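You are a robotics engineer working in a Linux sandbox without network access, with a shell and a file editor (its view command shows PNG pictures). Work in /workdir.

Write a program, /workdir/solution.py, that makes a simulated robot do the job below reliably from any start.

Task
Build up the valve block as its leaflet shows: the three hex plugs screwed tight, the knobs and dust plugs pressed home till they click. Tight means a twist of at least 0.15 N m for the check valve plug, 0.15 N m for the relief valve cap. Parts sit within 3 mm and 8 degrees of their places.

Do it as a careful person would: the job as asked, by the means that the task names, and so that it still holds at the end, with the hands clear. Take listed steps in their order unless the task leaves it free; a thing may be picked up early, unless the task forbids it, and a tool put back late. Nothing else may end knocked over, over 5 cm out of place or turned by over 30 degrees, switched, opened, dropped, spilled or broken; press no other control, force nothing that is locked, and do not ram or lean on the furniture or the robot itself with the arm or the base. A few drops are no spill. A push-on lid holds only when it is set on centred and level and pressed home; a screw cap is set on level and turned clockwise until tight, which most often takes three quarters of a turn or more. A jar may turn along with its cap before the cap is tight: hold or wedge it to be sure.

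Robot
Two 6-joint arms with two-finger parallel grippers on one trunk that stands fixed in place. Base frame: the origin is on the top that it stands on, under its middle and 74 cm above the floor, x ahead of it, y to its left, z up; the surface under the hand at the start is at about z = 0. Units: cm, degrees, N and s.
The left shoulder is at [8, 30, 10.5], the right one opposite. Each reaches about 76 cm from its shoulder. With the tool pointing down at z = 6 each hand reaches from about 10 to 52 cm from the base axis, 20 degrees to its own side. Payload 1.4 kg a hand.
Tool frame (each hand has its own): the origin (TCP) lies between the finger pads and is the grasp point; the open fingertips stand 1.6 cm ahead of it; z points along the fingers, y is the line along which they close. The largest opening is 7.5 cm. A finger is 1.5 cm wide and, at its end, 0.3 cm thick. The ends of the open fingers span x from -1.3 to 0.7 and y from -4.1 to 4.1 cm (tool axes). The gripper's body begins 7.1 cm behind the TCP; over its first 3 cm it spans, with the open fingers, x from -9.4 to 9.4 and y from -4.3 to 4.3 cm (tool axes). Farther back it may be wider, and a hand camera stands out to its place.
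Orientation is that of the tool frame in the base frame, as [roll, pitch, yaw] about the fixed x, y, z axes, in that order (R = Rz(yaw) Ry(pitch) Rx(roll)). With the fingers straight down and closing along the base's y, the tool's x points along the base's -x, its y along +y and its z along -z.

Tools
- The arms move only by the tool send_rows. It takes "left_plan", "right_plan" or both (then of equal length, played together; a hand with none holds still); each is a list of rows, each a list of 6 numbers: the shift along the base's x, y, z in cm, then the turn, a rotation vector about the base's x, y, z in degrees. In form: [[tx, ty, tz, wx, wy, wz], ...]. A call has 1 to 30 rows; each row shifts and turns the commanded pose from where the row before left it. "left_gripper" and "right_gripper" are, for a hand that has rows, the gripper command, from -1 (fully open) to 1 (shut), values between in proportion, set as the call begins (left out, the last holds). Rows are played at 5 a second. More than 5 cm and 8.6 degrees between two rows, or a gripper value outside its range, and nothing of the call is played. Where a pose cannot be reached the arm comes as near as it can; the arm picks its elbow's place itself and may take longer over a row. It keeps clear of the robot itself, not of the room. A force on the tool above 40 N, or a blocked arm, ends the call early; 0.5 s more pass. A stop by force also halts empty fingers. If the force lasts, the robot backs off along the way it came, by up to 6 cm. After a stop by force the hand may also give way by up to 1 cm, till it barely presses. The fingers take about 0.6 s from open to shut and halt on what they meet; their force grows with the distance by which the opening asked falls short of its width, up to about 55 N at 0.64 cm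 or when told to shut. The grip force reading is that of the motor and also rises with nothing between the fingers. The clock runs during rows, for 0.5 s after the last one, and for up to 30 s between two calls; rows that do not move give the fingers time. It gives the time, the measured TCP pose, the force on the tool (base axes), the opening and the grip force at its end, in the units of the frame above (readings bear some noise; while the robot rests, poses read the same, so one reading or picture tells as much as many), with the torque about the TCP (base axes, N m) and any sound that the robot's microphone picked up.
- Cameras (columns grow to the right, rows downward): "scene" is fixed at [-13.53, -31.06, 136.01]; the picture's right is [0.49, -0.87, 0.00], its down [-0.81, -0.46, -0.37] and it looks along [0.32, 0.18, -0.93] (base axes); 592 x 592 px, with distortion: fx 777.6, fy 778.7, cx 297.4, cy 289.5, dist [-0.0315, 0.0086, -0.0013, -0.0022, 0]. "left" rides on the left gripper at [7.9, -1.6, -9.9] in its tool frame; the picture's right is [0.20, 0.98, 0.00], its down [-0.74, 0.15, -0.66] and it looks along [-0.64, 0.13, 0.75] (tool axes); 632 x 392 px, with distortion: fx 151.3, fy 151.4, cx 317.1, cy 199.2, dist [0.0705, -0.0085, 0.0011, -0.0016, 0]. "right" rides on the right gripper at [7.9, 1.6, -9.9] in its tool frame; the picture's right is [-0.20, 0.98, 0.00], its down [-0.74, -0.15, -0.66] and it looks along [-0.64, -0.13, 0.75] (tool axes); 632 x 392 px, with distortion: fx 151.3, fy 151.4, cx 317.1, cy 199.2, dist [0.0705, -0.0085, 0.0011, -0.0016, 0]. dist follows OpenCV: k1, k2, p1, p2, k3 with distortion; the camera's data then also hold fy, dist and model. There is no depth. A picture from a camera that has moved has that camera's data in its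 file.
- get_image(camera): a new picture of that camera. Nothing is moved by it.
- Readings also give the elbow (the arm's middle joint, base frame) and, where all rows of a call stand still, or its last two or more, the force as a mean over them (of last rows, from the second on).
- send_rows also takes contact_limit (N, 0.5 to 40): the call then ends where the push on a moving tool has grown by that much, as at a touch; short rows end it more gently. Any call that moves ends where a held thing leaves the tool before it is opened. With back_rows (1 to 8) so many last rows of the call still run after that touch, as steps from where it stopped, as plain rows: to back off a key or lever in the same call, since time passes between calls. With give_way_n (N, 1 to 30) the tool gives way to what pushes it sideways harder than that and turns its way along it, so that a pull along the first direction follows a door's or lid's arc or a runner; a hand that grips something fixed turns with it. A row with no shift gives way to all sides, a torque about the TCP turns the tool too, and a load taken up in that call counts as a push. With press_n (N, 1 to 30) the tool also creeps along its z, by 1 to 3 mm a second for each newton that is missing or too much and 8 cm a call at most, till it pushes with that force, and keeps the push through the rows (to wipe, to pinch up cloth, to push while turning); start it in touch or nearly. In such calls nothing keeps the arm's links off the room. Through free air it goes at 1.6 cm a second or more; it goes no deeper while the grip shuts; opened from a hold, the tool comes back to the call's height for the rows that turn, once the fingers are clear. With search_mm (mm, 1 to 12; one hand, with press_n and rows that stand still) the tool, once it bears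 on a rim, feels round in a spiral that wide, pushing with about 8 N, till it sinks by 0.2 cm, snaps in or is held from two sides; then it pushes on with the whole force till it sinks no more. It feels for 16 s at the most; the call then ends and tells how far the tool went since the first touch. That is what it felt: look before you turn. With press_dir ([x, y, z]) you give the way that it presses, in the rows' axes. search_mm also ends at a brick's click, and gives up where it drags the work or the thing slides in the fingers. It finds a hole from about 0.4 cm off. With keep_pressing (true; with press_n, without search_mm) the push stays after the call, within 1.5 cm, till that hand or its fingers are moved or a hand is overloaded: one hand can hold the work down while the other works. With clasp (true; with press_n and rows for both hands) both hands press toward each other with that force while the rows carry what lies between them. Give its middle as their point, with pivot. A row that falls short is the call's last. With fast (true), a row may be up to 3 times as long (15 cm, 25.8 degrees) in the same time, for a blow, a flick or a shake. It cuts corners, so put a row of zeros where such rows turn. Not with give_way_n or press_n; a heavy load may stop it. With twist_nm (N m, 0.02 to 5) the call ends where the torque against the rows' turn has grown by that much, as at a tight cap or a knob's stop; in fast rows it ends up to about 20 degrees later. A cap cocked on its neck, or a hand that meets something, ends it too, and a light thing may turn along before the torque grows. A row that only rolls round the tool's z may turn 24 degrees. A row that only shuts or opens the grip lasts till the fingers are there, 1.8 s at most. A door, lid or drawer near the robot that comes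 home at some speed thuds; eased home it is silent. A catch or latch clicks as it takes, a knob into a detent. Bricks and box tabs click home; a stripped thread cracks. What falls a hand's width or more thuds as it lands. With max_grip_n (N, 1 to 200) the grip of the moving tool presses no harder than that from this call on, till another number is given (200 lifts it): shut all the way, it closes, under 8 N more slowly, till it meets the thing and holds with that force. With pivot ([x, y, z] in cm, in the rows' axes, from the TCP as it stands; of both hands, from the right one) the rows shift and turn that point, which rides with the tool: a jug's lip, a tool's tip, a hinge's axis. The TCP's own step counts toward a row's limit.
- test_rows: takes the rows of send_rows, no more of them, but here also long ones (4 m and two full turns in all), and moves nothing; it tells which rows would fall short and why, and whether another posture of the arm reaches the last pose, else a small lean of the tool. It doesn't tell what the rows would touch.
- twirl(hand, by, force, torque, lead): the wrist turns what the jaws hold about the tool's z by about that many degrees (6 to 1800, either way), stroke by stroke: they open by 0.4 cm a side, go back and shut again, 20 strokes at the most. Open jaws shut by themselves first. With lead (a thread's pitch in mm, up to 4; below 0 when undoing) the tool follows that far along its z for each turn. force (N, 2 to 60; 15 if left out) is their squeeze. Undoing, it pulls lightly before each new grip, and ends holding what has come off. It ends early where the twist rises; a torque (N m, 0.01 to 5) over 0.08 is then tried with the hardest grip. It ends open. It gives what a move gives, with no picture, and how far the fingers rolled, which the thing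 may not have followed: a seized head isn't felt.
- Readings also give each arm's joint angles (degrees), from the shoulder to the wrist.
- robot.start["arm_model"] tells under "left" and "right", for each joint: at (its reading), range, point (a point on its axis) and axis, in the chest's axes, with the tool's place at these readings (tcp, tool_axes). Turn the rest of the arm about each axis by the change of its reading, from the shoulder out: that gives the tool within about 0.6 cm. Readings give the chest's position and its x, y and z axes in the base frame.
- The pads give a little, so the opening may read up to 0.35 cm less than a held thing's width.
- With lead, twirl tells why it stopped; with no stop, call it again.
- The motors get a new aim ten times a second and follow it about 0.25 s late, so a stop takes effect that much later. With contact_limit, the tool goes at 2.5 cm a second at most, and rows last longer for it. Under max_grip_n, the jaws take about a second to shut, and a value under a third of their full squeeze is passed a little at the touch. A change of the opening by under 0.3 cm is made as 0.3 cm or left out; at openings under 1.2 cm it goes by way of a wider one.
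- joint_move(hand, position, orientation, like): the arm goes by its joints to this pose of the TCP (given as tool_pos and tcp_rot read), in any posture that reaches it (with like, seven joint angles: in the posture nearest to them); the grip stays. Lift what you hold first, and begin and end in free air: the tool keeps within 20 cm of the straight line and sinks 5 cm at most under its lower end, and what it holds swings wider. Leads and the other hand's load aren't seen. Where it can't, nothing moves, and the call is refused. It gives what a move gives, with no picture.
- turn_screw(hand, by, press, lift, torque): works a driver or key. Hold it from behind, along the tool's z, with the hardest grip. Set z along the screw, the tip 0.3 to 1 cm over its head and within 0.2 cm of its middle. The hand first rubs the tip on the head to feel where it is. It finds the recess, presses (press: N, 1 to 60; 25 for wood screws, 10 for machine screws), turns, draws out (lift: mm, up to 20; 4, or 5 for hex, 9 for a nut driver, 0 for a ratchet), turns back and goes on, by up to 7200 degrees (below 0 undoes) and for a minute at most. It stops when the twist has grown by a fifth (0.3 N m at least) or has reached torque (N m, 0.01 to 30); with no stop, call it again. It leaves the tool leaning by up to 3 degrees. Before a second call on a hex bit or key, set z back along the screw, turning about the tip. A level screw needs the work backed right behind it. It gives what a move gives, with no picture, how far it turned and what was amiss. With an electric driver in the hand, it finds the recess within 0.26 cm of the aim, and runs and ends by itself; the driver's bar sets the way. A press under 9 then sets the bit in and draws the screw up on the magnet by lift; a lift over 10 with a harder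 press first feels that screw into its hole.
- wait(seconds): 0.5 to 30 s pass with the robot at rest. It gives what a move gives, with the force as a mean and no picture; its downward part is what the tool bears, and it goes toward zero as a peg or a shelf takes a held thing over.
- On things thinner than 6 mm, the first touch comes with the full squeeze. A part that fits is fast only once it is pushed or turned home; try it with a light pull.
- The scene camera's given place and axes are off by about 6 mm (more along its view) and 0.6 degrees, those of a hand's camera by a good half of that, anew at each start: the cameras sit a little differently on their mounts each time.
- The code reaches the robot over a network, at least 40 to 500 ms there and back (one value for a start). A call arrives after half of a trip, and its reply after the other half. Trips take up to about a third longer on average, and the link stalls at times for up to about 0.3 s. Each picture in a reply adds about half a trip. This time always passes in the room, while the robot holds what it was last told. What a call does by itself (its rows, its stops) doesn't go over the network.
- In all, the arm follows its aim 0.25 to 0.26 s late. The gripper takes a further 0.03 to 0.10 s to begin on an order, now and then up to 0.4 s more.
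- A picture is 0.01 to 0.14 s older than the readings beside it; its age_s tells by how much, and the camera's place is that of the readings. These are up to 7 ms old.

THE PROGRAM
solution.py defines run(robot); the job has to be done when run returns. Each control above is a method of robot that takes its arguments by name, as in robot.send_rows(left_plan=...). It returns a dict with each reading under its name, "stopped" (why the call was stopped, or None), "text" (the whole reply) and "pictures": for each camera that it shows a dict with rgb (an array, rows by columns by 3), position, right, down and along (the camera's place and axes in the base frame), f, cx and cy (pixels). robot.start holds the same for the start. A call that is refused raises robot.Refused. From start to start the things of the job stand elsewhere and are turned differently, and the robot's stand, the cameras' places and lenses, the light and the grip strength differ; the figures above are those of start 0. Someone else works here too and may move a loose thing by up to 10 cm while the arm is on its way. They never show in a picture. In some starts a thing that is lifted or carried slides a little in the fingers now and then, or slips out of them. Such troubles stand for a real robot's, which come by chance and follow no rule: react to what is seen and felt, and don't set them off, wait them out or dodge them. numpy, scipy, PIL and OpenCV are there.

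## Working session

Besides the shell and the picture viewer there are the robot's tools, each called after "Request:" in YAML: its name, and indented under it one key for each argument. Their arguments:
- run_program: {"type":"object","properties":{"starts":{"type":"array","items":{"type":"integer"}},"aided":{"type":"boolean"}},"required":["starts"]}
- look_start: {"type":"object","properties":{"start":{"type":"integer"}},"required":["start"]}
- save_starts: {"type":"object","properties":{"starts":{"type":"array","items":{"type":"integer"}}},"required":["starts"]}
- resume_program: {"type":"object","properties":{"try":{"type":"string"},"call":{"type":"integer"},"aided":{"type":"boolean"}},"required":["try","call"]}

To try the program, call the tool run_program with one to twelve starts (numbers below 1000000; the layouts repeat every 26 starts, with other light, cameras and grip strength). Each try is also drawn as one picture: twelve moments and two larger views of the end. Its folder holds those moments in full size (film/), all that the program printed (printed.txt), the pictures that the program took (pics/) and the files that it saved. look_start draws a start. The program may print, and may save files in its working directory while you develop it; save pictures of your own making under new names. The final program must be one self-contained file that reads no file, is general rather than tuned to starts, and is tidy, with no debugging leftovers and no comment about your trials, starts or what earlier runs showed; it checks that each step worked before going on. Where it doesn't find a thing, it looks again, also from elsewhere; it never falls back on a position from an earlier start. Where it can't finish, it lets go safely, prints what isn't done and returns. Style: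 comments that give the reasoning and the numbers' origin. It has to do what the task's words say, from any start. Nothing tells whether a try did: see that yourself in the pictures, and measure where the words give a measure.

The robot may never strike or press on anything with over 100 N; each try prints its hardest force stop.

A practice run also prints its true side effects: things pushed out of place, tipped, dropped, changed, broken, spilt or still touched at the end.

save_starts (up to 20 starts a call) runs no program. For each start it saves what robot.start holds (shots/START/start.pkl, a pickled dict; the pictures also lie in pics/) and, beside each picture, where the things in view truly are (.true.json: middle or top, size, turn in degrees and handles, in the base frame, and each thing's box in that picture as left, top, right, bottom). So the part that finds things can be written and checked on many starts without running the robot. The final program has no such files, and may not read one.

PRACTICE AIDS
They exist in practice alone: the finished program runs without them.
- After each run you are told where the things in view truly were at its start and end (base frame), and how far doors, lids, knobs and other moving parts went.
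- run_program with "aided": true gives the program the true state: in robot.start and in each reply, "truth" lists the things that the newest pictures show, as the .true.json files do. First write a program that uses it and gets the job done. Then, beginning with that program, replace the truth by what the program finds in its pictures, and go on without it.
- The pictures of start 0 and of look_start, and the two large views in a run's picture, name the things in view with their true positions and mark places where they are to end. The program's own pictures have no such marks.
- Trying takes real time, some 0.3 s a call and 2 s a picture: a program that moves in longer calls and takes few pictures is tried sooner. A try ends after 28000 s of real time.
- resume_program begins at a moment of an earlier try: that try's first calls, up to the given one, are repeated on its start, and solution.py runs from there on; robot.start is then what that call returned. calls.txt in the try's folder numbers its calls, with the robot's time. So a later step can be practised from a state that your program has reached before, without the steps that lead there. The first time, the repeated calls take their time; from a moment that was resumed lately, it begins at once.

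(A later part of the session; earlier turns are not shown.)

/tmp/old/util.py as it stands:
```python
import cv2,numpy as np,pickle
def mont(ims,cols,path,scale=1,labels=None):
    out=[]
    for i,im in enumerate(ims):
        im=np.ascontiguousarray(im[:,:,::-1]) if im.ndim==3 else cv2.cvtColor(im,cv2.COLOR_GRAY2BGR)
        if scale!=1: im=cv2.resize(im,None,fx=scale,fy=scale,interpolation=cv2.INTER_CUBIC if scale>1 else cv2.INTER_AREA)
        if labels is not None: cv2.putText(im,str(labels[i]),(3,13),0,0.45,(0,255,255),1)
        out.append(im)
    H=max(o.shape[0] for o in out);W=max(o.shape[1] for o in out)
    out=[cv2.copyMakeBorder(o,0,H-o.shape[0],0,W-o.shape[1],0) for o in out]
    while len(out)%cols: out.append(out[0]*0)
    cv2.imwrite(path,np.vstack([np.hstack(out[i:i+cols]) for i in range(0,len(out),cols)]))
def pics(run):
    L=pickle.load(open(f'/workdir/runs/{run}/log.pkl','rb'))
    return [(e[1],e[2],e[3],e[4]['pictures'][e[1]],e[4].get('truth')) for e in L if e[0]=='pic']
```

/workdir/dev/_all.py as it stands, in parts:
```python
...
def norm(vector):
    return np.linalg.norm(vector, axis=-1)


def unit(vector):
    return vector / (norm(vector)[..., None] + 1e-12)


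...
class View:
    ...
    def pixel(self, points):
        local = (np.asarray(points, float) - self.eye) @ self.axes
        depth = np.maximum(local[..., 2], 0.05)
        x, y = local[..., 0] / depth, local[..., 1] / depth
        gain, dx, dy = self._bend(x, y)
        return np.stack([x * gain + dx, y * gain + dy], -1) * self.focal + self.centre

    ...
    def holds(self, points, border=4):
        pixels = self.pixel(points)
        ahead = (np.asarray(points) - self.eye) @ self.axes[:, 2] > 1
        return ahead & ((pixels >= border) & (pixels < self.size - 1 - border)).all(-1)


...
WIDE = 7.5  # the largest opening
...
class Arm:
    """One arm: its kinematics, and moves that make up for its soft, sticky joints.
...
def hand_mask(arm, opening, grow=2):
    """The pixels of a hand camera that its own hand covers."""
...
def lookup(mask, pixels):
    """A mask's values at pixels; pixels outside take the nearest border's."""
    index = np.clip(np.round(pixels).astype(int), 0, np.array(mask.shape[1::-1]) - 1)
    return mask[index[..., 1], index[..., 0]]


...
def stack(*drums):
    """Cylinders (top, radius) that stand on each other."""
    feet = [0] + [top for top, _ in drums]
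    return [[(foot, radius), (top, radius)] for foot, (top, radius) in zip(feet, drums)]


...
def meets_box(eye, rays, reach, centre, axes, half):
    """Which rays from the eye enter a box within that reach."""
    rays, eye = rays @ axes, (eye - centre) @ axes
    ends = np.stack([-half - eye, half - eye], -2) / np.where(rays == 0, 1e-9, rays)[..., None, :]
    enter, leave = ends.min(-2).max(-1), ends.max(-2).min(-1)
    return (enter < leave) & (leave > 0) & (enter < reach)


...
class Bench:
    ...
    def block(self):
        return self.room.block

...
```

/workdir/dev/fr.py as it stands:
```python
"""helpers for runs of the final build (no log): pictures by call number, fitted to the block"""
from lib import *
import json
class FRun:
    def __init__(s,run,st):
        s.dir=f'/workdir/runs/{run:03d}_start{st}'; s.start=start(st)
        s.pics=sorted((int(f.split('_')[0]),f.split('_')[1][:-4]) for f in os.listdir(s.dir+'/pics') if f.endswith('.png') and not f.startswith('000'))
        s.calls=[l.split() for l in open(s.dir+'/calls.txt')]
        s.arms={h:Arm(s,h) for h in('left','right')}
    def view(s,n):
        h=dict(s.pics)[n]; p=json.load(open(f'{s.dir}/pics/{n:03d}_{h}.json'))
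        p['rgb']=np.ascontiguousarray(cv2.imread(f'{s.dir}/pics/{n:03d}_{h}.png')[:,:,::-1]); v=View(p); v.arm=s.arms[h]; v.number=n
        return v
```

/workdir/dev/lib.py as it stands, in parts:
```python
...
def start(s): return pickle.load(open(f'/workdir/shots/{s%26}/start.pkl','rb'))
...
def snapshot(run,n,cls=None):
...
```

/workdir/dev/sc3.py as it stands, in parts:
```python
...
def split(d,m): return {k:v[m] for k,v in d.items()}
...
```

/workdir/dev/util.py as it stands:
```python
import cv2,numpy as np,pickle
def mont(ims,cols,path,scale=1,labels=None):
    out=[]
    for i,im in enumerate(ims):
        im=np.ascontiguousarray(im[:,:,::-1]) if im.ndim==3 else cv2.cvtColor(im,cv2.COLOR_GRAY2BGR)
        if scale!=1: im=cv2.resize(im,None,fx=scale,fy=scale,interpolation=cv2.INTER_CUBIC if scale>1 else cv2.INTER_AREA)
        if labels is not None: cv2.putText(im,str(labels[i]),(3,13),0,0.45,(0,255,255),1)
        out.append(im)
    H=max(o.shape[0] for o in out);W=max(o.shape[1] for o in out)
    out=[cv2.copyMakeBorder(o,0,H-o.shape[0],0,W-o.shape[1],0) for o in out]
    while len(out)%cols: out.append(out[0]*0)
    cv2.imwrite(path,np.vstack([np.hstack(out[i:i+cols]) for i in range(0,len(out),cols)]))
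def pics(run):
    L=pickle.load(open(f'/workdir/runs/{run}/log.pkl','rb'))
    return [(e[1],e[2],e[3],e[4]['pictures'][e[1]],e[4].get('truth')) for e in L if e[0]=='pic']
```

Request:
run_program:
  starts: [314,316,317,320,319,277,261,273,280,283]
  aided: true

```text
start 314: the simulator could not run this start; take another

start 316: the program ran to its end; ended at 2764 s after 896 calls; force stops 0; side effects: none; picture: runs/040_start316/film.png
truly, at the start (base frame, cm): steel ball middle [17.2, -8.9, 1.0], turned -122.0 degrees; check spring middle [15.7, -20.7, 1.0], turned -62.0 degrees; check valve o-ring middle [22.3, 2.2, 2.9], turned -90.0 degrees; return spring middle [18.2, -33.6, 1.1], turned -79.0 degrees; valve spool middle [39.7, -4.0, 4.5], turned -90.0 degrees; steel ball middle [46.9, -61.9, 1.0], turned -157.0 degrees; check spring middle [15.4, -47.4, 1.0], turned -9.0 degrees; check valve o-ring middle [22.3, -62.6, 2.9], turned -90.0 degrees; return spring middle [18.1, -61.3, 1.1], turned -88.0 degrees; valve spool middle [39.7, -56.4, 4.5], turned -90.0 degrees; relief poppet middle [17.7, -4.4, 0.9], turned 70.0 degrees; relief spring middle [33.3, -16.4, 1.4], turned 11.0 degrees; relief valve o-ring middle [33.9, -62.6, 2.9], turned -90.0 degrees; check valve plug middle [48.2, -1.2, 1.4], turned 49.0 degrees; spool knob middle [44.6, 5.0, 1.4], turned -75.0 degrees; dust plug middle [16.5, -39.1, 1.2], turned 170.0 degrees
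truly, at the end (base frame, cm): steel ball middle [17.2, -8.9, 1.0], turned -122.0 degrees; check valve o-ring middle [22.3, 2.2, 2.9], turned -90.0 degrees; valve spool middle [38.3, -11.8, 5.7], turned -78.0 degrees; steel ball middle [46.9, -61.9, 1.0], turned -157.0 degrees; check spring middle [15.3, -47.7, 1.0], turned -10.0 degrees; check valve o-ring middle [22.3, -62.6, 2.9], turned -90.0 degrees; valve spool middle [28.7, -26.9, 6.7], turned -120.0 degrees; relief poppet middle [17.7, -4.4, 0.9], turned 70.0 degrees; relief spring middle [33.3, -16.4, 1.4], turned 11.0 degrees; relief valve o-ring middle [33.9, -62.6, 2.9], turned -90.0 degrees; check valve plug middle [48.2, -1.2, 1.4], turned 49.0 degrees; spool knob middle [44.6, 5.0, 1.4], turned -75.0 degrees; dust plug middle [16.5, -39.1, 1.2], turned 170.0 degrees; check valve plug middle [41.3, -62.7, 3.2], turned 83.0 degrees; spool knob middle [17.4, -70.1, 1.3], turned 10.0 degrees; dust plug middle [40.3, -30.8, 1.2], turned -108.0 degrees
ok return spring 121
ok return spring 38
Setback with the valve spool: the valve spool has left the fingers.
ok valve spool 314
Setback with the valve spool: no valve spool could be taken.
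Setback with the valve spool: no valve spool could be taken.
Setback with the valve spool: no valve spool could be taken.
Setback with the valve spool: no valve spool could be taken.
Setback with the valve spool: no valve spool could be taken.
Setback with the valve spool: no valve spool could be taken.
Setback with the valve spool: no valve spool could be taken.
Setback with the valve spool: no valve spool could be taken.
Setback with the valve spool: no valve spool could be taken.
Setback with the valve spool: no valve spool could be taken.
FAILED valve spool no valve spool could be taken 2144
calls 896 pics 351 cpu 1279

start 317: the program ran to its end; ended at 484 s after 202 calls; force stops 0; side effects: vb spool1 is still touched; picture: runs/040_start317/film.png
truly, at the start (base frame, cm): steel ball middle [36.4, 8.6, 1.0], turned 161.0 degrees; check spring middle [16.4, 12.6, 1.0], turned -54.0 degrees; check valve o-ring middle [22.3, 32.2, 2.9], turned -90.0 degrees; return spring middle [33.0, 6.7, 1.1], turned -12.0 degrees; valve spool middle [39.7, 26.0, 4.5], turned -90.0 degrees; steel ball middle [17.9, -22.9, 1.0], turned 175.0 degrees; check spring middle [32.0, -38.3, 1.0], turned -39.0 degrees; check valve o-ring middle [22.3, -32.6, 2.9], turned -90.0 degrees; return spring middle [18.2, -12.3, 1.1], turned 66.0 degrees; valve spool middle [39.7, -26.4, 4.5], turned -90.0 degrees; relief poppet middle [40.1, 1.8, 0.9], turned 73.0 degrees; relief spring middle [43.6, 23.2, 1.4], turned -85.0 degrees; relief valve o-ring middle [33.9, -32.6, 2.9], turned -90.0 degrees; check valve plug middle [14.6, 33.5, 1.4], turned -161.0 degrees; spool knob middle [46.1, 6.9, 1.3], turned 83.0 degrees; dust plug middle [11.9, 10.0, 1.2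], turned -127.0 degrees
truly, at the end (base frame, cm): steel ball middle [36.4, 8.6, 1.0], turned 161.0 degrees; check spring middle [16.4, 12.6, 1.0], turned -54.0 degrees; check valve o-ring middle [22.3, 32.2, 2.9], turned -90.0 degrees; valve spool middle [28.7, 3.1, 6.7], turned -85.0 degrees; steel ball middle [17.9, -22.9, 1.0], turned 175.0 degrees; check spring middle [32.0, -38.3, 1.0], turned -39.0 degrees; check valve o-ring middle [22.3, -32.6, 2.9], turned -90.0 degrees; return spring middle [28.7, -3.5, 1.7], turned -23.0 degrees; valve spool middle [29.8, -4.1, 10.3], turned -110.0 degrees; relief poppet middle [40.1, 1.8, 0.9], turned 73.0 degrees; relief spring middle [43.6, 23.2, 1.4], turned -85.0 degrees; relief valve o-ring middle [33.9, -32.6, 2.9], turned -90.0 degrees; check valve plug middle [14.6, 33.5, 1.4], turned -161.0 degrees; spool knob middle [46.1, 6.9, 1.3], turned 83.0 degrees; dust plug middle [11.9, 10.0, 1.2], turned -127.0 degrees; check valve plug middle [14.9, -4.2, 1.4], turned -164.0 degrees
ok return spring 102
ok return spring 61
Setback with the valve spool: the valve spool has left the fingers.
ok valve spool 131
65, in MODE
    try: job.persist(seat); print('ok',seat.kind.name,round(_STATE['time']-t))
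         ~~~~~~~~~~~^^^^^^
  File "solution.py", line 3087, in persist
    return self.fit(seat)
           ~~~~~~~~^^^^^^
  File "solution.py", line 3249, in g
    try: r=f(self,*a,**k)
           ~^^^^^^^^^^^^^
  File "solution.py", line 3046, in fit
    if not self.is_in(seat, None if seat.filled else self.place(seat)):
                                                     ~~~~~~~~~~^^^^^^
  File "solution.py", line 2995, in place
    self.lower(arm, seat)
    ~~~~~~~~~~^^^^^^^^^^^
  File "solution.py", line 3249, in g
    try: r=f(self,*a,**k)
           ~^^^^^^^^^^^^^
  File "solution.py", line 2821, in lower
    axes, end = self.hover(arm, seat), arm.load.at(0)
                ~~~~~~~~~~^^^^^^^^^^^
  File "solution.py", line 3249, in g
    try: r=f(self,*a,**k)
           ~^^^^^^^^^^^^^
  File "solution.py", line 2813, in hover
    self.travel(arm, joints[i, 1], rest=1)
    ~~~~~~~~~~~^^^^^^^^^^^^^^^^^^^^^^^^^^^
  File "solution.py", line 3249, in g
    try: r=f(self,*a,**k)
           ~^^^^^^^^^^^^^
  File "solution.py", line 1986, in travel
    if arm.follow(path[1:], speed=15 if arm.load else 25, rest=rest, opening=opening):
       ~~~~~~~~~~^^^^^^^^^^^^^^^^^^^^^^^^^^^^^^^^^^^^^^^^^^^^^^^^^^^^^^^^^^^^^^^^^^^^
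  File "solution.py", line 3352, in _fol2
    if _INJ['type']=='C' and 'hover' in names and 'travel' not in names: _drop(self,'hover')
       ~~~~^^^^^^^^
KeyError: 'type'

calls 202 pics 51 cpu 54

start 320: the simulator could not run this start; take another

start 319: the simulator could not run this start; take another

start 277: the simulator could not run this start; take another

start 261: the simulator could not run this start; take another

start 273: the simulator could not run this start; take another

start 280: the program ran to its end; ended at 2554 s after 1014 calls; force stops 0; side effects: none; picture: runs/040_start280/film.png
truly, at the start (base frame, cm): steel ball middle [44.1, 17.0, 1.0], turned 23.0 degrees; check spring middle [36.6, 3.5, 1.0], turned -25.0 degrees; check valve o-ring middle [22.3, 22.2, 2.9], turned -90.0 degrees; return spring middle [41.2, -6.7, 1.1], turned -67.0 degrees; valve spool middle [39.7, 16.0, 4.5], turned -90.0 degrees; steel ball middle [34.9, -22.7, 1.0], turned 82.0 degrees; check spring middle [15.8, -25.8, 1.0], turned -83.0 degrees; check valve o-ring middle [22.3, -42.6, 2.9], turned -90.0 degrees; return spring middle [34.4, -8.9, 1.1], turned -2.0 degrees; valve spool middle [39.7, -36.4, 4.5], turned -90.0 degrees; relief poppet middle [13.7, 2.8, 0.9], turned 107.0 degrees; relief valve o-ring middle [33.9, -42.6, 2.9], turned -90.0 degrees; check valve plug middle [12.4, 15.4, 1.4], turned 128.0 degrees; spool knob middle [36.5, 22.4, 3.1], turned 60.0 degrees; dust plug middle [39.0, -12.7, 1.2], turned 56.0 degrees; check valve plug middle [12.6, -17.6, 1.4], turned 90.0 degrees
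truly, at the end (base frame, cm): steel ball middle [44.1, 17.0, 1.0], turned 23.0 degrees; check spring middle [36.6, 3.5, 1.0], turned -25.0 degrees; check valve o-ring middle [27.4, 3.7, 1.0], turned 176.0 degrees; return spring middle [41.2, -6.7, 1.1], turned -67.0 degrees; valve spool middle [39.8, 16.0, 4.5], turned -91.0 degrees; steel ball middle [34.9, -22.7, 1.0], turned 82.0 degrees; check spring middle [15.8, -25.8, 1.0], turned -83.0 degrees; check valve o-ring middle [23.5, -3.5, 6.3], turned 4.0 degrees; return spring middle [34.4, -8.9, 1.1], turned -2.0 degrees; valve spool middle [39.7, -36.2, 4.5], turned -90.0 degrees; relief poppet middle [13.7, 2.8, 0.9], turned 107.0 degrees; check valve plug middle [12.4, 15.4, 1.4], turned 128.0 degrees; spool knob middle [36.6, 22.5, 3.1], turned 59.0 degrees; dust plug middle [39.0, -12.7, 1.2], turned 56.0 degrees; check valve plug middle [12.6, -17.6, 1.4], turned 90.0 degrees; spool knob middle [15.9, -35.8, 1.3], turned 176.0 degrees
Setback with the relief valve o-ring: the relief valve o-ring has left the fingers.
ok relief valve o-ring 128
Setback with the check valve o-ring: the check valve o-ring has left the fingers.
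ok check valve o-ring 251
Setback with the check valve o-ring: no check valve o-ring could be taken.
Setback with the check valve o-ring: no check valve o-ring could be taken.
Setback with the check valve o-ring: no check valve o-ring could be taken.
Setback with the check valve o-ring: no check valve o-ring could be taken.
Setback with the check valve o-ring: no check valve o-ring could be taken.
Setback with the check valve o-ring: no check valve o-ring could be taken.
Setback with the check valve o-ring: no check valve o-ring could be taken.
Setback with the check valve o-ring: no check valve o-ring could be taken.
Setback with the check valve o-ring: no check valve o-ring could be taken.
Setback with the check valve o-ring: no check valve o-ring could be taken.
FAILED check valve o-ring no check valve o-ring could be taken 1496
Setback with the relief valve cap: the relief valve cap has left the fingers.
ok relief valve cap 532
calls 1014 pics 379 cpu 775

start 283: the program ran to its end; ended at 2549 s after 869 calls; force stops 0; side effects: none; picture: runs/040_start283/film.png
truly, at the start (base frame, cm): steel ball middle [40.9, 19.9, 2.8], turned -71.0 degrees; check valve o-ring middle [21.5, 32.1, 2.9], turned -91.0 degrees; return spring middle [34.0, 12.7, 1.1], turned 52.0 degrees; valve spool middle [38.8, 25.6, 4.5], turned -91.0 degrees; steel ball middle [46.0, -7.3, 1.0], turned 140.0 degrees; check spring middle [16.4, -27.5, 1.0], turned -76.0 degrees; check valve o-ring middle [22.3, -32.6, 2.9], turned -90.0 degrees; return spring middle [31.5, -26.0, 2.9], turned 134.0 degrees; valve spool middle [39.7, -26.4, 4.5], turned -90.0 degrees; relief poppet middle [15.9, 8.8, 0.9], turned 116.0 degrees; relief spring middle [24.3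, 26.6, 3.2], turned -37.0 degrees; relief valve o-ring middle [33.9, -32.6, 2.9], turned -90.0 degrees; check valve plug middle [14.8, 24.6, 1.4], turned -143.0 degrees; spool knob middle [43.2, 32.7, 1.3], turned -34.0 degrees; dust plug middle [40.5, 5.6, 1.2], turned 85.0 degrees; spool knob middle [14.9, -33.5, 1.3], turned -34.0 degrees
truly, at the end (base frame, cm): steel ball middle [41.0, 19.9, 2.8], turned -71.0 degrees; check spring middle [18.4, 39.0, 1.0], turned 43.0 degrees; return spring middle [34.0, 12.7, 1.1], turned 52.0 degrees; valve spool middle [38.8, 25.6, 4.5], turned -91.0 degrees; steel ball middle [46.0, -7.3, 1.0], turned 140.0 degrees; check spring middle [16.4, -27.5, 1.0], turned -76.0 degrees; check valve o-ring middle [23.6, -6.8, 6.2], turned -84.0 degrees; return spring middle [31.7, -25.8, 2.9], turned 135.0 degrees; valve spool middle [39.9, -26.1, 4.5], turned -90.0 degrees; relief poppet middle [15.9, 8.8, 0.9], turned 116.0 degrees; relief spring middle [24.3, 26.6, 3.2], turned -37.0 degrees; check valve plug middle [23.6, -6.8, 6.6], turned 39.0 degrees; spool knob middle [43.2, 32.7, 1.3], turned -34.0 degrees; dust plug middle [40.5, 5.6, 1.2], turned 85.0 degrees; check valve plug middle [23.6, 6.4, 6.6], turned -180.0 degrees; spool knob middle [14.9, -33.5, 1.3], turned -34.0 degrees
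Setback with the relief valve o-ring: the relief valve o-ring has left the fingers.
ok relief valve o-ring 137
Setback with the check valve o-ring: the check valve o-ring has left the fingers.
ok check valve o-ring 124
Setback with the check valve o-ring: the check valve o-ring has left the fingers.
ok check valve o-ring 110
Setback with the relief valve cap: the relief valve cap has left the fingers.
ok relief valve cap 496
Setback with the check valve plug: the check valve plug has left the fingers.
ok check valve plug 306
Setback with the check valve plug: there is no way to take the check valve plug.
Setback with the check valve plug: there is no clear way.
Setback with the check valve plug: there is no clear way.
Setback with the check valve plug: there is no clear way.
Setback with the check valve plug: the check valve plug has left the fingers.
ok check valve plug 1228
calls 869 pics 177 cpu 560
```

```bash
cd /workdir/dev && free -m | head -2 && ls -d ../runs/040*; cat n.sh; grep -n "inject\|FAILED\|FIT" ../runs/040_start316/notes.txt | cut -c1-140 | head -20; W=190 ./n.sh 40 316 100 330 | grep -v "look_at" | head -70
```

```text
               total        used        free      shared  buff/cache   available
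Mem:            3984         335        3696          13         152        3648
../runs/040_start261
../runs/040_start273
../runs/040_start277
../runs/040_start280
../runs/040_start283
../runs/040_start314
../runs/040_start316
../runs/040_start317
../runs/040_start319
../runs/040_start320
#!/bin/bash
# n.sh run start from to  : notes between calls
awk -v a=$3 -v b=$4 '{c=substr($1,2)+0} c>=a&&c<=b' /workdir/runs/$(printf %03d $1)_start$2/notes.txt | grep -v SNAP | sed -E 's/ +/ /g; s/(plan_grip).*-> /\1 /; s/(take) grip\([^)]*\)/\1/; s/(recheck) <[^>]*>/\1/; s/ [0-9]+s\]/]/' | cut -c1-${W:-190}
24:[61 p28 116s] FIT [return spring +3.3] cpu 41
43:[127 p36 238s] FIT [return spring -3.3] cpu 53
55:[152 p41 276s] FIT [valve spool +3.3] cpu 55
61:[168 p43 305s] NOTE inject travel valve spool [ 38.43 -11.7    9.46]
71:[235 p73 487s] FIT [valve spool +3.3] cpu 122
90:[284 p79 590s] FIT [valve spool -3.3] cpu 126
101:[331 p100 756s] FIT [valve spool -3.3] cpu 197
112:[378 p121 921s] FIT [valve spool -3.3] cpu 266
124:[466 p161 1189s] FIT [valve spool -3.3] cpu 382
135:[512 p182 1373s] FIT [valve spool -3.3] cpu 441
146:[563 p204 1548s] FIT [valve spool -3.3] cpu 512
158:[649 p243 1931s] FIT [valve spool -3.3] cpu 1002
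169:[699 p266 2120s] FIT [valve spool -3.3] cpu 1065
180:[752 p289 2308s] FIT [valve spool -3.3] cpu 1132
192:[849 p332 2599s] FIT [valve spool -3.3] cpu 1239
202:[888 p351 2734s] !! FAILED no valve spool could be taken
[105 p31] set_down right [return spring +3.3] -> <return spring [ 39. -24.13 1.1 ] t0 g2.0 m2.00> | 
[107 p32] recheck pic32 -> <return spring [ 39.04 -24.17 1.1 ] t0 g3.4 m0.80> | truth-belief [-0.14 -0.03 -0. ] tilt 0
[112 p32] touch grip(right tilt 0 op 2.7 direct True askew False risk 0.0 left 0 q [ 9. 27. 94. 59. 90. -1.]) -> 0.0842191764937326 | 
[114 p33] look <return spring [ 39.03 -24.17 1.1 ] t0 g3.1 m0.74> shift [-0.05 0. 0. ] truth-belief [-0.13 -0.03 -0. ] tilt 0
[118 p34] in_hand right pic34 -> <return spring [-0.13 0. 1.79] t180 g1.6 m0.57> | shift [-0.06 0. -0.01]
[118 p34] take <return spring [ 39.03 -24.17 1.1 ] t0 g3.4 m0.80> pic32 -> None | pic34 w 1.32 truth-belief(tool) [ 0.1 0.05 -0.02] tilt 0
[121 p35] hover right [return spring +3.3] -> | pic35 w 1.32 truth-belief(tool) [ 0.15 -0.05 0.03] tilt 0 local [ 0.04 -0.04 0.01]
[124 p35] height -1.06 [ 28.88 -26.86 5.44] [-0.4, 0.2, 1.2] 
[124 p35] lower right [return spring +3.3] -> None | 
[127 p36] has_dropped right [return spring +3.3] -> True | 
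[127 p36] fit [return spring +3.3] -> None | pic36 truth [-0.06 -0.05 0. ] tilt 0
[127 p36] FIT [return spring -3.3] cpu 53
[129 p37] recheck pic37 -> <return spring [ 18.06 -61.18 1.1 ] t0 g3.1 m0.76> | truth-belief [ 0.04 -0.12 -0. ] tilt 0
[137 p37] touch grip(right tilt 0 op 2.7 direct True askew False risk 0.4 left 0 q [-63. 23. 99. 58. 90. -53.]) -> -0.17047192587920218 | 
[139 p38] look <return spring [ 17.97 -61.14 1.1 ] t0 g3.5 m0.81> shift [0. 0. 0.] truth-belief [ 0.13 -0.16 -0. ] tilt 0
[143 p39] in_hand right pic39 -> <return spring [-0.05 0. 1.82] t180 g1.8 m0.66> | shift [-0.04 0. -0. ]
[143 p39] take <return spring [ 17.97 -61.14 1.1 ] t0 g3.1 m0.76> pic37 -> None | pic39 w 1.3 truth-belief(tool) [-0.14 -0.14 0.21] tilt 0
[146 p40] hover right [return spring -3.3] -> | pic40 w 1.3 truth-belief(tool) [ 0.07 -0.14 -0.05] tilt 0 local [ 0.01 -0.01 -0.03]
[149 p40] height -1.12 [ 28.84 -33.44 5.38] [1.0, -1.3, 0.7] 
[149 p40] lower right [return spring -3.3] -> None | 
[152 p41] has_dropped right [return spring -3.3] -> True | 
[152 p41] fit [return spring -3.3] -> None | pic41 truth [-0.12 -0.05 0. ] tilt 0
[152 p41] FIT [valve spool +3.3] cpu 55
[154 p42] recheck pic42 -> <valve spool [39.87 -4.02 4.45] t0 g2.1 m0.29> | truth-belief [-0.17 0.02 0.05] tilt 0
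[160 p42] touch grip(right tilt 0 op 2.9 direct True askew False risk 0.0 left 0 q [32. 41. 62. 77. 90. 62.]) -> 0.07877643989195593 | 
[162 p43] look <valve spool [39.85 -4.05 4.45] t0 g1.9 m0.25> shift [-0.05 0. 0. ] truth-belief [-0.15 0.05 0.05] tilt 0
[167 p43] take <valve spool [39.85 -4.05 4.45] t0 g2.1 m0.29> pic42 -> None | pic43 w 1.51 truth-belief(tool) [ 0.18 -0.03 -0.19] tilt 1
[168 p43] NOTE inject travel valve spool [ 38.43 -11.7 9.46]
[170 p43] !! travel Dropped the valve spool has left the fingers
[170 p43] RECOVER
[172 p43] SEARCH valve spool [ 38.35 -11.82 9.43]
[193 p53] STOCK
[235 p73] search valve spool [ 38.35 -11.82 9.43] -> None | 
[235 p73] FIT [valve spool +3.3] cpu 122
[237 p74] recheck pic74 -> <valve spool [ 39.73 -56.34 4.45] t0 g1.9 m0.34> | truth-belief [-0.23 0.24 0.05] tilt 6 DOUBT
[241 p76] recheck pic74 pic75 pic76 -> <valve spool [ 39.73 -56.34 4.45] t0 g1.9 m0.34> | truth-belief [-0.03 -0.06 0.05] tilt 0 DOUBT
[241 p76] examine <valve spool [ 39.73 -56.34 4.45] t0 g1.9 m0.34> pic74 -> None | 
[243 p77] recheck pic77 -> <valve spool [ 39.5 -56.34 4.45] t0 g1.4 m0.19> | truth-belief [ 0.2 -0.06 0.05] tilt 0
[250 p77] touch grip(right tilt 0 op 2.9 direct True askew False risk 0.0 left 0 q [-33. 40. 64. 76. 90. -73.]) -> 0.010184106325351383 | 
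[252 p78] look <valve spool [ 39.61 -56.34 4.45] t0 g1.2 m0.15> shift [0.11 0. 0. ] truth-belief [ 0.09 -0.06 0.05] tilt 0
[261 p78] take <valve spool [ 39.61 -56.34 4.45] t0 g1.4 m0.19> pic77 -> None | pic78 w 1.51 truth-belief(tool) [-0.08 -0.14 -0.1 ] tilt 0
[264 p79] hover right [valve spool +3.3] -> | pic79 w 1.51 truth-belief(tool) [ 0.25 -0.01 -0.05] tilt 0 local [ 0.07 0.04 -0.03]
[273 p79] height -0.21 [ 28.66 -26.9 6.29] [1.6, -0.7, 11.3] 
[277 p79] height -1.08 [ 28.97 -26.81 5.42] [0.0, 0.4, 0.6] 
[278 p79] height -2.33 [ 28.93 -26.84 4.17] [0.1, 0.2, -0.1] 
[279 p79] height -3.28 [ 28.96 -26.83 3.22] [0.2, -0.5, 0.5] 
[279 p79] lower right [valve spool +3.3] -> None | 
[284 p79] stands right [valve spool +3.3] -> True | 
[284 p79] fit [valve spool +3.3] -> None | pic79 truth [-0.16 -0.05 0. ] tilt 0
[284 p79] FIT [valve spool -3.3] cpu 126
[284 p79] SEARCH valve spool None
[284 p79] STOCK
[329 p100] search valve spool None -> None | 
[329 p100] !! fetch Trouble no valve spool could be taken
[329 p100] RECOVER
```

```bash
cd /workdir/runs && for s in 314 320 319 277; do ls 040_start$s 2>/dev/null | head -5; tail -3 040_start$s/printed.txt 2>/dev/null; tail -2 040_start$s/calls.txt 2>/dev/null; done
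```

```text
pics
printed.txt
snap_122.pkl
snap_145.pkl
snap_261.pkl
Setback with the valve spool: the valve spool is not in its seat.
Setback with the valve spool: no valve spool could be taken.
Setback with the valve spool: no valve spool could be taken.
pics
printed.txt
snap_120.pkl
snap_199.pkl
snap_246.pkl
Setback with the valve spool: no valve spool could be taken.
Setback with the valve spool: no valve spool could be taken.
Setback with the valve spool: no valve spool could be taken.
pics
printed.txt
snap_183.pkl
snap_207.pkl
snap_238.pkl
Setback with the steel ball: there is no way to take the steel ball.
Setback with the steel ball: no steel ball could be taken.
Setback with the steel ball: no steel ball could be taken.
pics
printed.txt
snap_108.pkl
snap_169.pkl
snap_194.pkl
Setback with the steel ball: the fingers shut to 0.04 cm, which is no steel ball.
FAILED steel ball the fingers shut to 0.04 cm, which is no steel ball 1025
Setback with the relief spring: the relief spring has left the fingers.
```

```bash
cd /workdir/runs; for s in 314 320 319 277 261 273; do echo "== $s $(ls 040_start$s/pics | grep -c png) pics; snaps $(ls 040_start$s | grep snap | sed 's/snap_//;s/.pkl//' | sort -n | tr '\n' ' ')"; uniq -c 040_start$s/printed.txt | cut -c1-130; ls -l --time-style=+%H:%M 040_start$s/printed.txt | awk '{print $6}'; done; dmesg 2>/dev/null | tail -5; cat /sys/fs/cgroup/memory.events 2>/dev/null; cat /sys/fs/cgroup/memory.peak 2>/dev/null
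```

```text
== 314 219 pics; snaps 65 93 122 145 261 350 368 555 605 
      1 ok return spring 78
      1 ok return spring 57
      1 Setback with the valve spool: the valve spool has left the fingers.
      1 ok valve spool 258
      1 Setback with the valve spool: the valve spool has left the fingers.
      1 Setback with the valve spool: the valve spool is not in its seat.
      2 Setback with the valve spool: no valve spool could be taken.
16:58
== 320 217 pics; snaps 60 93 120 199 246 296 351 428 476 515 
      1 ok return spring 92
      1 ok return spring 49
      1 Setback with the valve spool: the valve spool has left the fingers.
      1 ok valve spool 344
      6 Setback with the valve spool: no valve spool could be taken.
17:52
== 319 303 pics; snaps 66 88 183 207 238 328 419 471 562 648 
      1 Setback with the relief poppet: the relief poppet has left the fingers.
      1 ok relief poppet 245
      1 Setback with the steel ball: the steel ball has left the fingers.
      1 ok steel ball 96
      1 Setback with the steel ball: the steel ball has left the fingers.
      3 Setback with the steel ball: there is no way to take the steel ball.
      2 Setback with the steel ball: no steel ball could be taken.
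16:57
== 277 227 pics; snaps 63 87 108 169 194 259 284 319 383 411 447 449 490 557 559 646 695 718 
      2 Setback with the relief poppet: the relief poppet has left the fingers.
      1 Setback with the relief poppet: something keeps the fingers from the relief poppet.
      1 Setback with the relief poppet: the fingers shut to 0.0 cm, which is no relief poppet.
      1 ok relief poppet 439
      1 Setback with the steel ball: the steel ball has left the fingers.
      1 ok steel ball 110
      2 Setback with the steel ball: the fingers shut to 0.0 cm, which is no steel ball.
      2 Setback with the steel ball: there is no clear way.
      1 Setback with the steel ball: the fingers shut to 0.11 cm, which is no steel ball.
      1 Setback with the steel ball: the fingers shut to 0.0 cm, which is no steel ball.
      1 Setback with the steel ball: there is no clear way.
      1 Setback with the steel ball: the steel ball has left the fingers.
      1 Setback with the steel ball: there is no clear way.
      1 Setback with the steel ball: the fingers shut to 0.04 cm, which is no steel ball.
      1 FAILED steel ball the fingers shut to 0.04 cm, which is no steel ball 1025
      1 Setback with the relief spring: the relief spring has left the fingers.
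16:59
== 261 297 pics; snaps 63 166 169 194 234 274 307 362 532 582 757 
      1 Setback with the relief poppet: the relief poppet has left the fingers.
      1 ok relief poppet 304
      1 Setback with the steel ball: the steel ball has left the fingers.
      1 ok steel ball 161
      1 Setback with the steel ball: the steel ball has left the fingers.
      2 Setback with the steel ball: the fingers shut to 0.0 cm, which is no steel ball.
      3 Setback with the steel ball: no steel ball could be taken.
16:58
== 273 254 pics; snaps 57 78 136 162 194 238 242 300 309 317 361 370 378 428 439 457 549 632 656 672 808 
      1 Setback with the relief valve o-ring: the relief valve o-ring has left the fingers.
      1 ok relief valve o-ring 183
      1 Setback with the check valve o-ring: the check valve o-ring has left the fingers.
      1 ok check valve o-ring 115
      1 Setback with the check valve o-ring: the check valve o-ring has left the fingers.
      1 Setback with the check valve o-ring: the right arm did not get there.
      8 Setback with the check valve o-ring: there is no way to take the check valve o-ring.
      1 FAILED check valve o-ring there is no way to take the check valve o-ring 721
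      2 Setback with the relief valve cap: the relief valve cap has left the fingers.
      2 Setback with the relief valve cap: the relief valve cap is not in its seat.
      1 Setback with the relief valve cap: the fingers shut to 0.0 cm, which is no relief valve cap.
      1 ok relief valve cap 1120
17:14
```

```bash
cd /workdir/dev && for s in 317 280 283; do echo == $s; grep "inject\|!!\|SEARCH\|STOCK\|set_down\|fit \[" ../runs/040_start$s/notes.txt | sed -E 's/ +/ /g' | cut -c1-150 | awk 'NR<=42' ; done
```

```text
== 317
[41 p18 96s] STOCK
[98 p35 252s] fit [return spring +3.3] -> None | pic35 truth [-0.26 0. 0. ] tilt 0
[126 p40 313s] fit [return spring -3.3] -> None | pic40 truth [-0.27 0. 0. ] tilt 0
[143 p42 350s] NOTE inject travel valve spool [37.09 17.8 10.23]
[145 p42 354s] !! travel Dropped the valve spool has left the fingers
[147 p42 358s] SEARCH valve spool [37.02 17.78 10.33]
[185 p49 444s] fit [valve spool +3.3] -> None | pic49 truth [-0.26 0. 0. ] tilt 0
[200 p51 479s] NOTE inject travel valve spool [29.87 -4.18 12.74]
[202 p51 483s] !! BUG travel KeyError 'type' Traceback (most recent call last): // File "solution.py", line 3249, in g // try: r=f(self,*a,**k) // ~^^
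== 280
[42 p18 83s] STOCK
[79 p29 178s] NOTE inject lift relief valve o-ring [ 34.52 -42.32 5.15]
[81 p29 182s] !! take Dropped the relief valve o-ring has left the fingers
[124 p38 252s] fit [relief valve o-ring +0.0] -> None | pic38 truth [-0.31 0.09 -0.06] tilt 4
[144 p41 282s] NOTE inject travel check valve o-ring [25.13 1.54 9.35]
[146 p41 285s] !! travel Dropped the check valve o-ring has left the fingers
[149 p41 290s] SEARCH check valve o-ring [25.12 1.58 9.5 ]
[184 p56 376s] STOCK
[246 p79 502s] fit [check valve o-ring +6.6] -> None | pic79 truth [-0.3 0.09 -0.06] tilt 5
[246 p79 502s] SEARCH check valve o-ring None
[246 p79 502s] STOCK
[291 p100 614s] !! fetch Trouble no check valve o-ring could be taken
[293 p100 619s] SEARCH check valve o-ring None
[293 p100 619s] STOCK
[335 p120 723s] !! fetch Trouble no check valve o-ring could be taken
[337 p120 728s] SEARCH check valve o-ring None
[337 p120 728s] STOCK
[380 p140 838s] !! fetch Trouble no check valve o-ring could be taken
[382 p140 843s] STOCK
[415 p156 914s] SEARCH check valve o-ring None
[415 p156 914s] STOCK
[456 p175 1043s] !! fetch Trouble no check valve o-ring could be taken
[458 p175 1048s] SEARCH check valve o-ring None
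[458 p175 1048s] STOCK
[508 p197 1177s] !! fetch Trouble no check valve o-ring could be taken
[510 p197 1181s] SEARCH check valve o-ring None
[510 p197 1181s] STOCK
[561 p220 1304s] !! fetch Trouble no check valve o-ring could be taken
[563 p220 1308s] STOCK
[598 p236 1384s] SEARCH check valve o-ring None
[598 p236 1384s] STOCK
[649 p260 1522s] !! fetch Trouble no check valve o-ring could be taken
[651 p260 1527s] SEARCH check valve o-ring None
[651 p260 1527s] STOCK
[695 p281 1634s] !! fetch Trouble no check valve o-ring could be taken
[697 p281 1639s] SEARCH check valve o-ring None
[697 p281 1639s] STOCK
[751 p305 1782s] !! fetch Trouble no check valve o-ring could be taken
[753 p305 1787s] STOCK
[788 p322 1865s] SEARCH check valve o-ring None
[788 p322 1865s] STOCK
[837 p345 1999s] !! fetch Trouble no check valve o-ring could be taken
== 283
[40 p18 90s] STOCK
[76 p30 197s] NOTE inject lift relief valve o-ring [ 34.49 -31.94 5.1 ]
[78 p30 201s] !! take Dropped the relief valve o-ring has left the fingers
[117 p37 276s] fit [relief valve o-ring +0.0] -> None | pic37 truth [-0.12 0.04 -0.06] tilt 3
[131 p39 304s] NOTE inject lift check valve o-ring [21.4 32.7 5.11]
[133 p39 308s] !! take Dropped the check valve o-ring has left the fingers
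[180 p49 400s] fit [check valve o-ring +6.6] -> None | pic49 truth [-0.22 -0.06 -0.06] tilt 6
[199 p51 436s] NOTE inject lift check valve o-ring [ 22.15 -31.76 5.17]
[201 p51 440s] !! take Dropped the check valve o-ring has left the fingers
[239 p58 510s] fit [check valve o-ring -6.6] -> None | pic58 truth [-0.13 0.04 -0.06] tilt 2
[267 p64 580s] NOTE inject hover relief valve cap [23.66 -0.25 9.59]
[269 p64 585s] !! hover Dropped the relief valve cap has left the fingers
[271 p64 589s] SEARCH relief valve cap [23.54 -0.46 9.96]
[306 p79 698s] STOCK
[410 p96 1006s] fit [relief valve cap +0.0] -> None | pic96 no truth
[429 p99 1040s] NOTE inject travel check valve plug [21.64 16.87 8.39]
[431 p99 1045s] !! travel Dropped the check valve plug has left the fingers
[536 p105 1312s] fit [check valve plug +6.6] -> None | pic105 no truth
[536 p105 1312s] !! plan_grip Trouble there is no way to take the check valve plug
[542 p108 1327s] !! plan_grip Trouble there is no way to take the check valve plug
[544 p108 1334s] !! plan_grip Trouble there is no way to take the check valve plug
[550 p111 1346s] SEARCH check valve plug [ 42.2 -49.72 1.81]
[560 p116 1372s] STOCK
[603 p136 1498s] !! travel Trouble there is no clear way
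[605 p136 1514s] !! travel Trouble there is no clear way
[607 p136 1530s] STOCK
[644 p153 1639s] !! travel Trouble there is no clear way
[673 p156 1728s] NOTE inject lift check valve plug [22.06 14.55 2.86]
[675 p156 1733s] !! take Dropped the check valve plug has left the fingers
[713 p163 1849s] set_down left [check valve plug -6.6] -> <check valve plug [15. 3.77 1.84] t109 g2.0 m2.00> | 
[732 p166 1888s] set_down left [check valve plug -6.6] -> <check valve plug [15. -4.23 1.59] t54 g2.0 m2.00> | 
[759 p171 1956s] set_down left [check valve plug -6.6] -> <check valve plug [15. 15.77 1.35] t0 g2.0 m2.00> | 
[865 p177 2540s] fit [check valve plug -6.6] -> None | pic177 truth [-0.13 0.04 0.05] tilt 0
```

```bash
cd /workdir/runs && ls 040_start314/pics | head -8; ls 040_start314; ls 040_start316 | head -30 | tr '\n' ' '; cd ../dev; export OMP_NUM_THREADS=1; cat > st.py <<'E'
from lib import *
for a in sys.argv[1:]:
    s,n=a.split(':'); job,_=snapshot(f'040_start{s}',int(n)); seat=next(x for x in job.seats if not x.done and x.kind.name.endswith(os.environ.get('K','')))
    k=seat.kind
    print(a,'block',job.block.origin,'trays',[t[0][:2].round(1).tolist() for t in job.room.trays],k.name,'loose',job.finder.loose[k],'blanks',np.round(job.finder.blanks,1).tolist())
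    for f in job.finder.finds:
        if k in f: print('   ',f[k].centre,f[k].axis,round(f[k].gain,2),round(f[k].match,2),f[k] in job.room.parts,[q.name for q in f])
E
K=ball python st.py 319:238 319:419 319:648 277:383 277:449 277:646 261:307 261:532 261:757; K='check valve o-ring' python st.py 273:300 273:370; K=spool python st.py 314:350 314:368 314:555 320:296
```

```text
000_left.json
000_left.png
000_right.json
000_right.png
000_scene.json
000_scene.png
002_left.json
002_left.png
pics
printed.txt
snap_122.pkl
snap_145.pkl
snap_261.pkl
snap_350.pkl
snap_368.pkl
snap_555.pkl
snap_605.pkl
snap_65.pkl
snap_93.pkl
solution.py
calls.txt film film.png log.pkl notes.txt pics printed.txt snap_127.pkl snap_152.pkl snap_235.pkl snap_284.pkl snap_331.pkl snap_378.pkl snap_466.pkl snap_512.pkl snap_563.pkl snap_61.pkl snap_649.pkl snap_699.pkl snap_752.pkl snap_849.pkl solution.py 319:238 block [26.15  4.86  6.5 ] trays [[31.0, 31.0], [30.7, -21.6]] steel ball loose 1 blanks []
    [17.51  3.53  0.95] [0. 0. 1.] 0.86 0.42 True ['steel ball']
319:419 block [26.15  4.86  6.5 ] trays [[30.9, 31.1], [30.7, -21.5]] steel ball loose 1 blanks [[24.4, 17.9, 1.7]]
    [ 44.21 -22.68   0.95] [0. 0. 1.] 0.03 0.2 False ['relief valve cap', 'steel ball']
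    [22.72 19.74  0.95] [0. 0. 1.] 0.19 0.25 False ['relief spring', 'steel ball']
    [24.43 17.9   1.75] [0. 0. 1.] 0.63 0.36 True ['steel ball']
319:648 block [26.15  4.86  6.5 ] trays [[30.8, 31.2], [30.7, -21.5]] steel ball loose 1 blanks [[24.4, 17.9, 1.7], [24.5, 18.0, 1.7], [24.4, 17.9, 1.7]]
    [ 44.21 -22.68   0.95] [0. 0. 1.] 0.03 0.2 False ['relief valve cap', 'steel ball']
    [22.72 19.74  0.95] [0. 0. 1.] 0.19 0.25 False ['relief spring', 'steel ball']
    [24.67 18.28  1.75] [0. 0. 1.] 0.8 0.34 True ['steel ball', 'check valve plug']
277:383 block [26.28 -0.24  6.5 ] trays [[29.8, 28.4], [30.6, -26.6]] steel ball loose 1 blanks [[27.9, 18.0, 1.2], [25.3, -13.1, 1.7]]
    [ 25.27 -13.08   1.75] [0. 0. 1.] 0.73 0.37 True ['steel ball']
277:449 block [26.28 -0.24  6.5 ] trays [[29.7, 28.3], [30.6, -26.6]] steel ball loose 1 blanks [[27.9, 18.0, 1.2], [25.3, -13.1, 1.7], [25.4, -13.1, 1.7]]
    [ 25.44 -13.05   1.75] [0. 0. 1.] 0.88 0.38 True ['steel ball']
277:646 block [26.28 -0.24  6.5 ] trays [[29.7, 28.4], [30.7, -26.4]] steel ball loose 1 blanks [[27.9, 18.0, 1.2], [25.3, -13.1, 1.7], [25.4, -13.1, 1.7], [24.5, -13.5, 1.7], [24.4, -13.3, 1.7]]
    [ 24.48 -13.49   1.75] [0. 0. 1.] 0.7 0.34 False ['steel ball', 'check valve plug']
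    [ 27.89 -13.24   1.75] [0. 0. 1.] 0.48 0.23 True ['steel ball']
261:307 block [25.87  4.97  6.5 ] trays [[30.9, 31.1], [29.3, -20.2]] steel ball loose 1 blanks [[24.0, -8.0, 1.7]]
    [ 19.55 -22.13   2.75] [0. 0. 1.] 0.38 0.75 False ['check valve plug', 'steel ball']
    [24.   -8.04  1.75] [0. 0. 1.] 0.7 0.33 True ['steel ball']
261:532 block [25.87  4.97  6.5 ] trays [[30.9, 31.3], [29.4, -20.2]] steel ball loose 1 blanks [[24.0, -8.0, 1.7], [22.8, -8.1, 1.7]]
    [ 19.55 -22.13   2.75] [0. 0. 1.] 0.38 0.75 False ['check valve plug', 'steel ball']
261:757 block [25.87  4.97  6.5 ] trays [[31.1, 31.1], [29.4, -20.2]] steel ball loose 1 blanks [[24.0, -8.0, 1.7], [22.8, -8.1, 1.7]]
    [ 19.55 -22.13   2.75] [0. 0. 1.] 0.38 0.75 False ['check valve plug', 'steel ball']
273:300 block [ 26.03 -20.11   6.5 ] trays [[29.8, 6.2], [31.2, -46.5]] check valve o-ring loose 1 blanks [[37.3, -33.6, 0.3]]
    [ 37.32 -33.61   0.28] [0. 0. 1.] 0.59 0.5 True ['check valve o-ring']
273:370 block [ 26.03 -20.11   6.5 ] trays [[29.9, 6.3], [31.2, -46.2]] check valve o-ring loose 1 blanks [[37.3, -33.6, 0.3], [37.7, -33.8, 0.3], [37.0, -34.3, 0.3], [37.0, -34.0, 0.3], [37.0, -34.2, 0.3]]
    [ 36.96 -34.15   0.28] [0. 0. 1.] 0.7 0.52 True ['check valve o-ring']
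314:350 block [26.2 -5.1  6.5] trays [[30.4, 21.6], [30.7, -31.5]] valve spool loose 0 blanks []
314:368 block [26.2 -5.1  6.5] trays [[30.4, 21.6], [30.7, -31.5]] valve spool loose 1 blanks []
    [31.93  0.35  0.78] [0. 1. 0.] 0.59 0.25 True ['valve spool']
314:555 block [26.2 -5.1  6.5] trays [[30.5, 21.7], [30.7, -31.4]] valve spool loose 1 blanks []
320:296 block [ 26.13 -10.14   6.5 ] trays [[30.9, 16.2], [31.3, -35.6]] valve spool loose 1 blanks []
```

```bash
cd /workdir/dev && export OMP_NUM_THREADS=1 && cat > ortho.py <<'E'
from fr import *
def ortho(run,st,a,b,y0,step=0.125):
    r=FRun.__new__(FRun); r.dir=f'/workdir/runs/{run:03d}_start{st}'; r.start=start(st)
    r.pics=sorted((int(f.split('_')[0]),f.split('_')[1][:-4]) for f in os.listdir(r.dir+'/pics') if f.endswith('.png') and not f.startswith('000'))
    r.arms={h:Arm(r,h) for h in('left','right')}
    y,x=np.meshgrid(np.arange(y0+50,y0-52,-step),np.arange(60,-6,-step)); P=np.stack([x,y,np.ones_like(x)],-1)
    out=np.zeros(x.shape+(3,),np.uint8); best=np.zeros(x.shape); hid={h:hand_mask(r.arms[h],WIDE,8) for h in r.arms}
    for n,h in r.pics:
        if not a<=n<=b: continue
        v=r.view(n); px=v.pixel(P).astype(np.float32); w=P-v.eye
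        q=v.holds(P,2)*(lookup(hid[h],px)==0)*(-w[...,2]/norm(w)**3)
        q=q*~meets_box(v.eye,unit(w),norm(w),np.array([26.2,y0,0]),np.eye(3),np.array([4.9,11.5,6.5]))+1e-6*q
        m=q>best; out[m]=cv2.remap(v.rgb,px[...,0],px[...,1],cv2.INTER_LINEAR)[m]; best=np.maximum(best,q)
    return out
if __name__=='__main__':
    ims=[ortho(*map(int,a.split(':'))) for a in sys.argv[1:]]
    cv2.imwrite('../v/a.png',np.vstack(ims)[...,::-1])
E
python ortho.py 40:320:246:296:-10 40:314:555:604:-5
```

```text
(no output)
```

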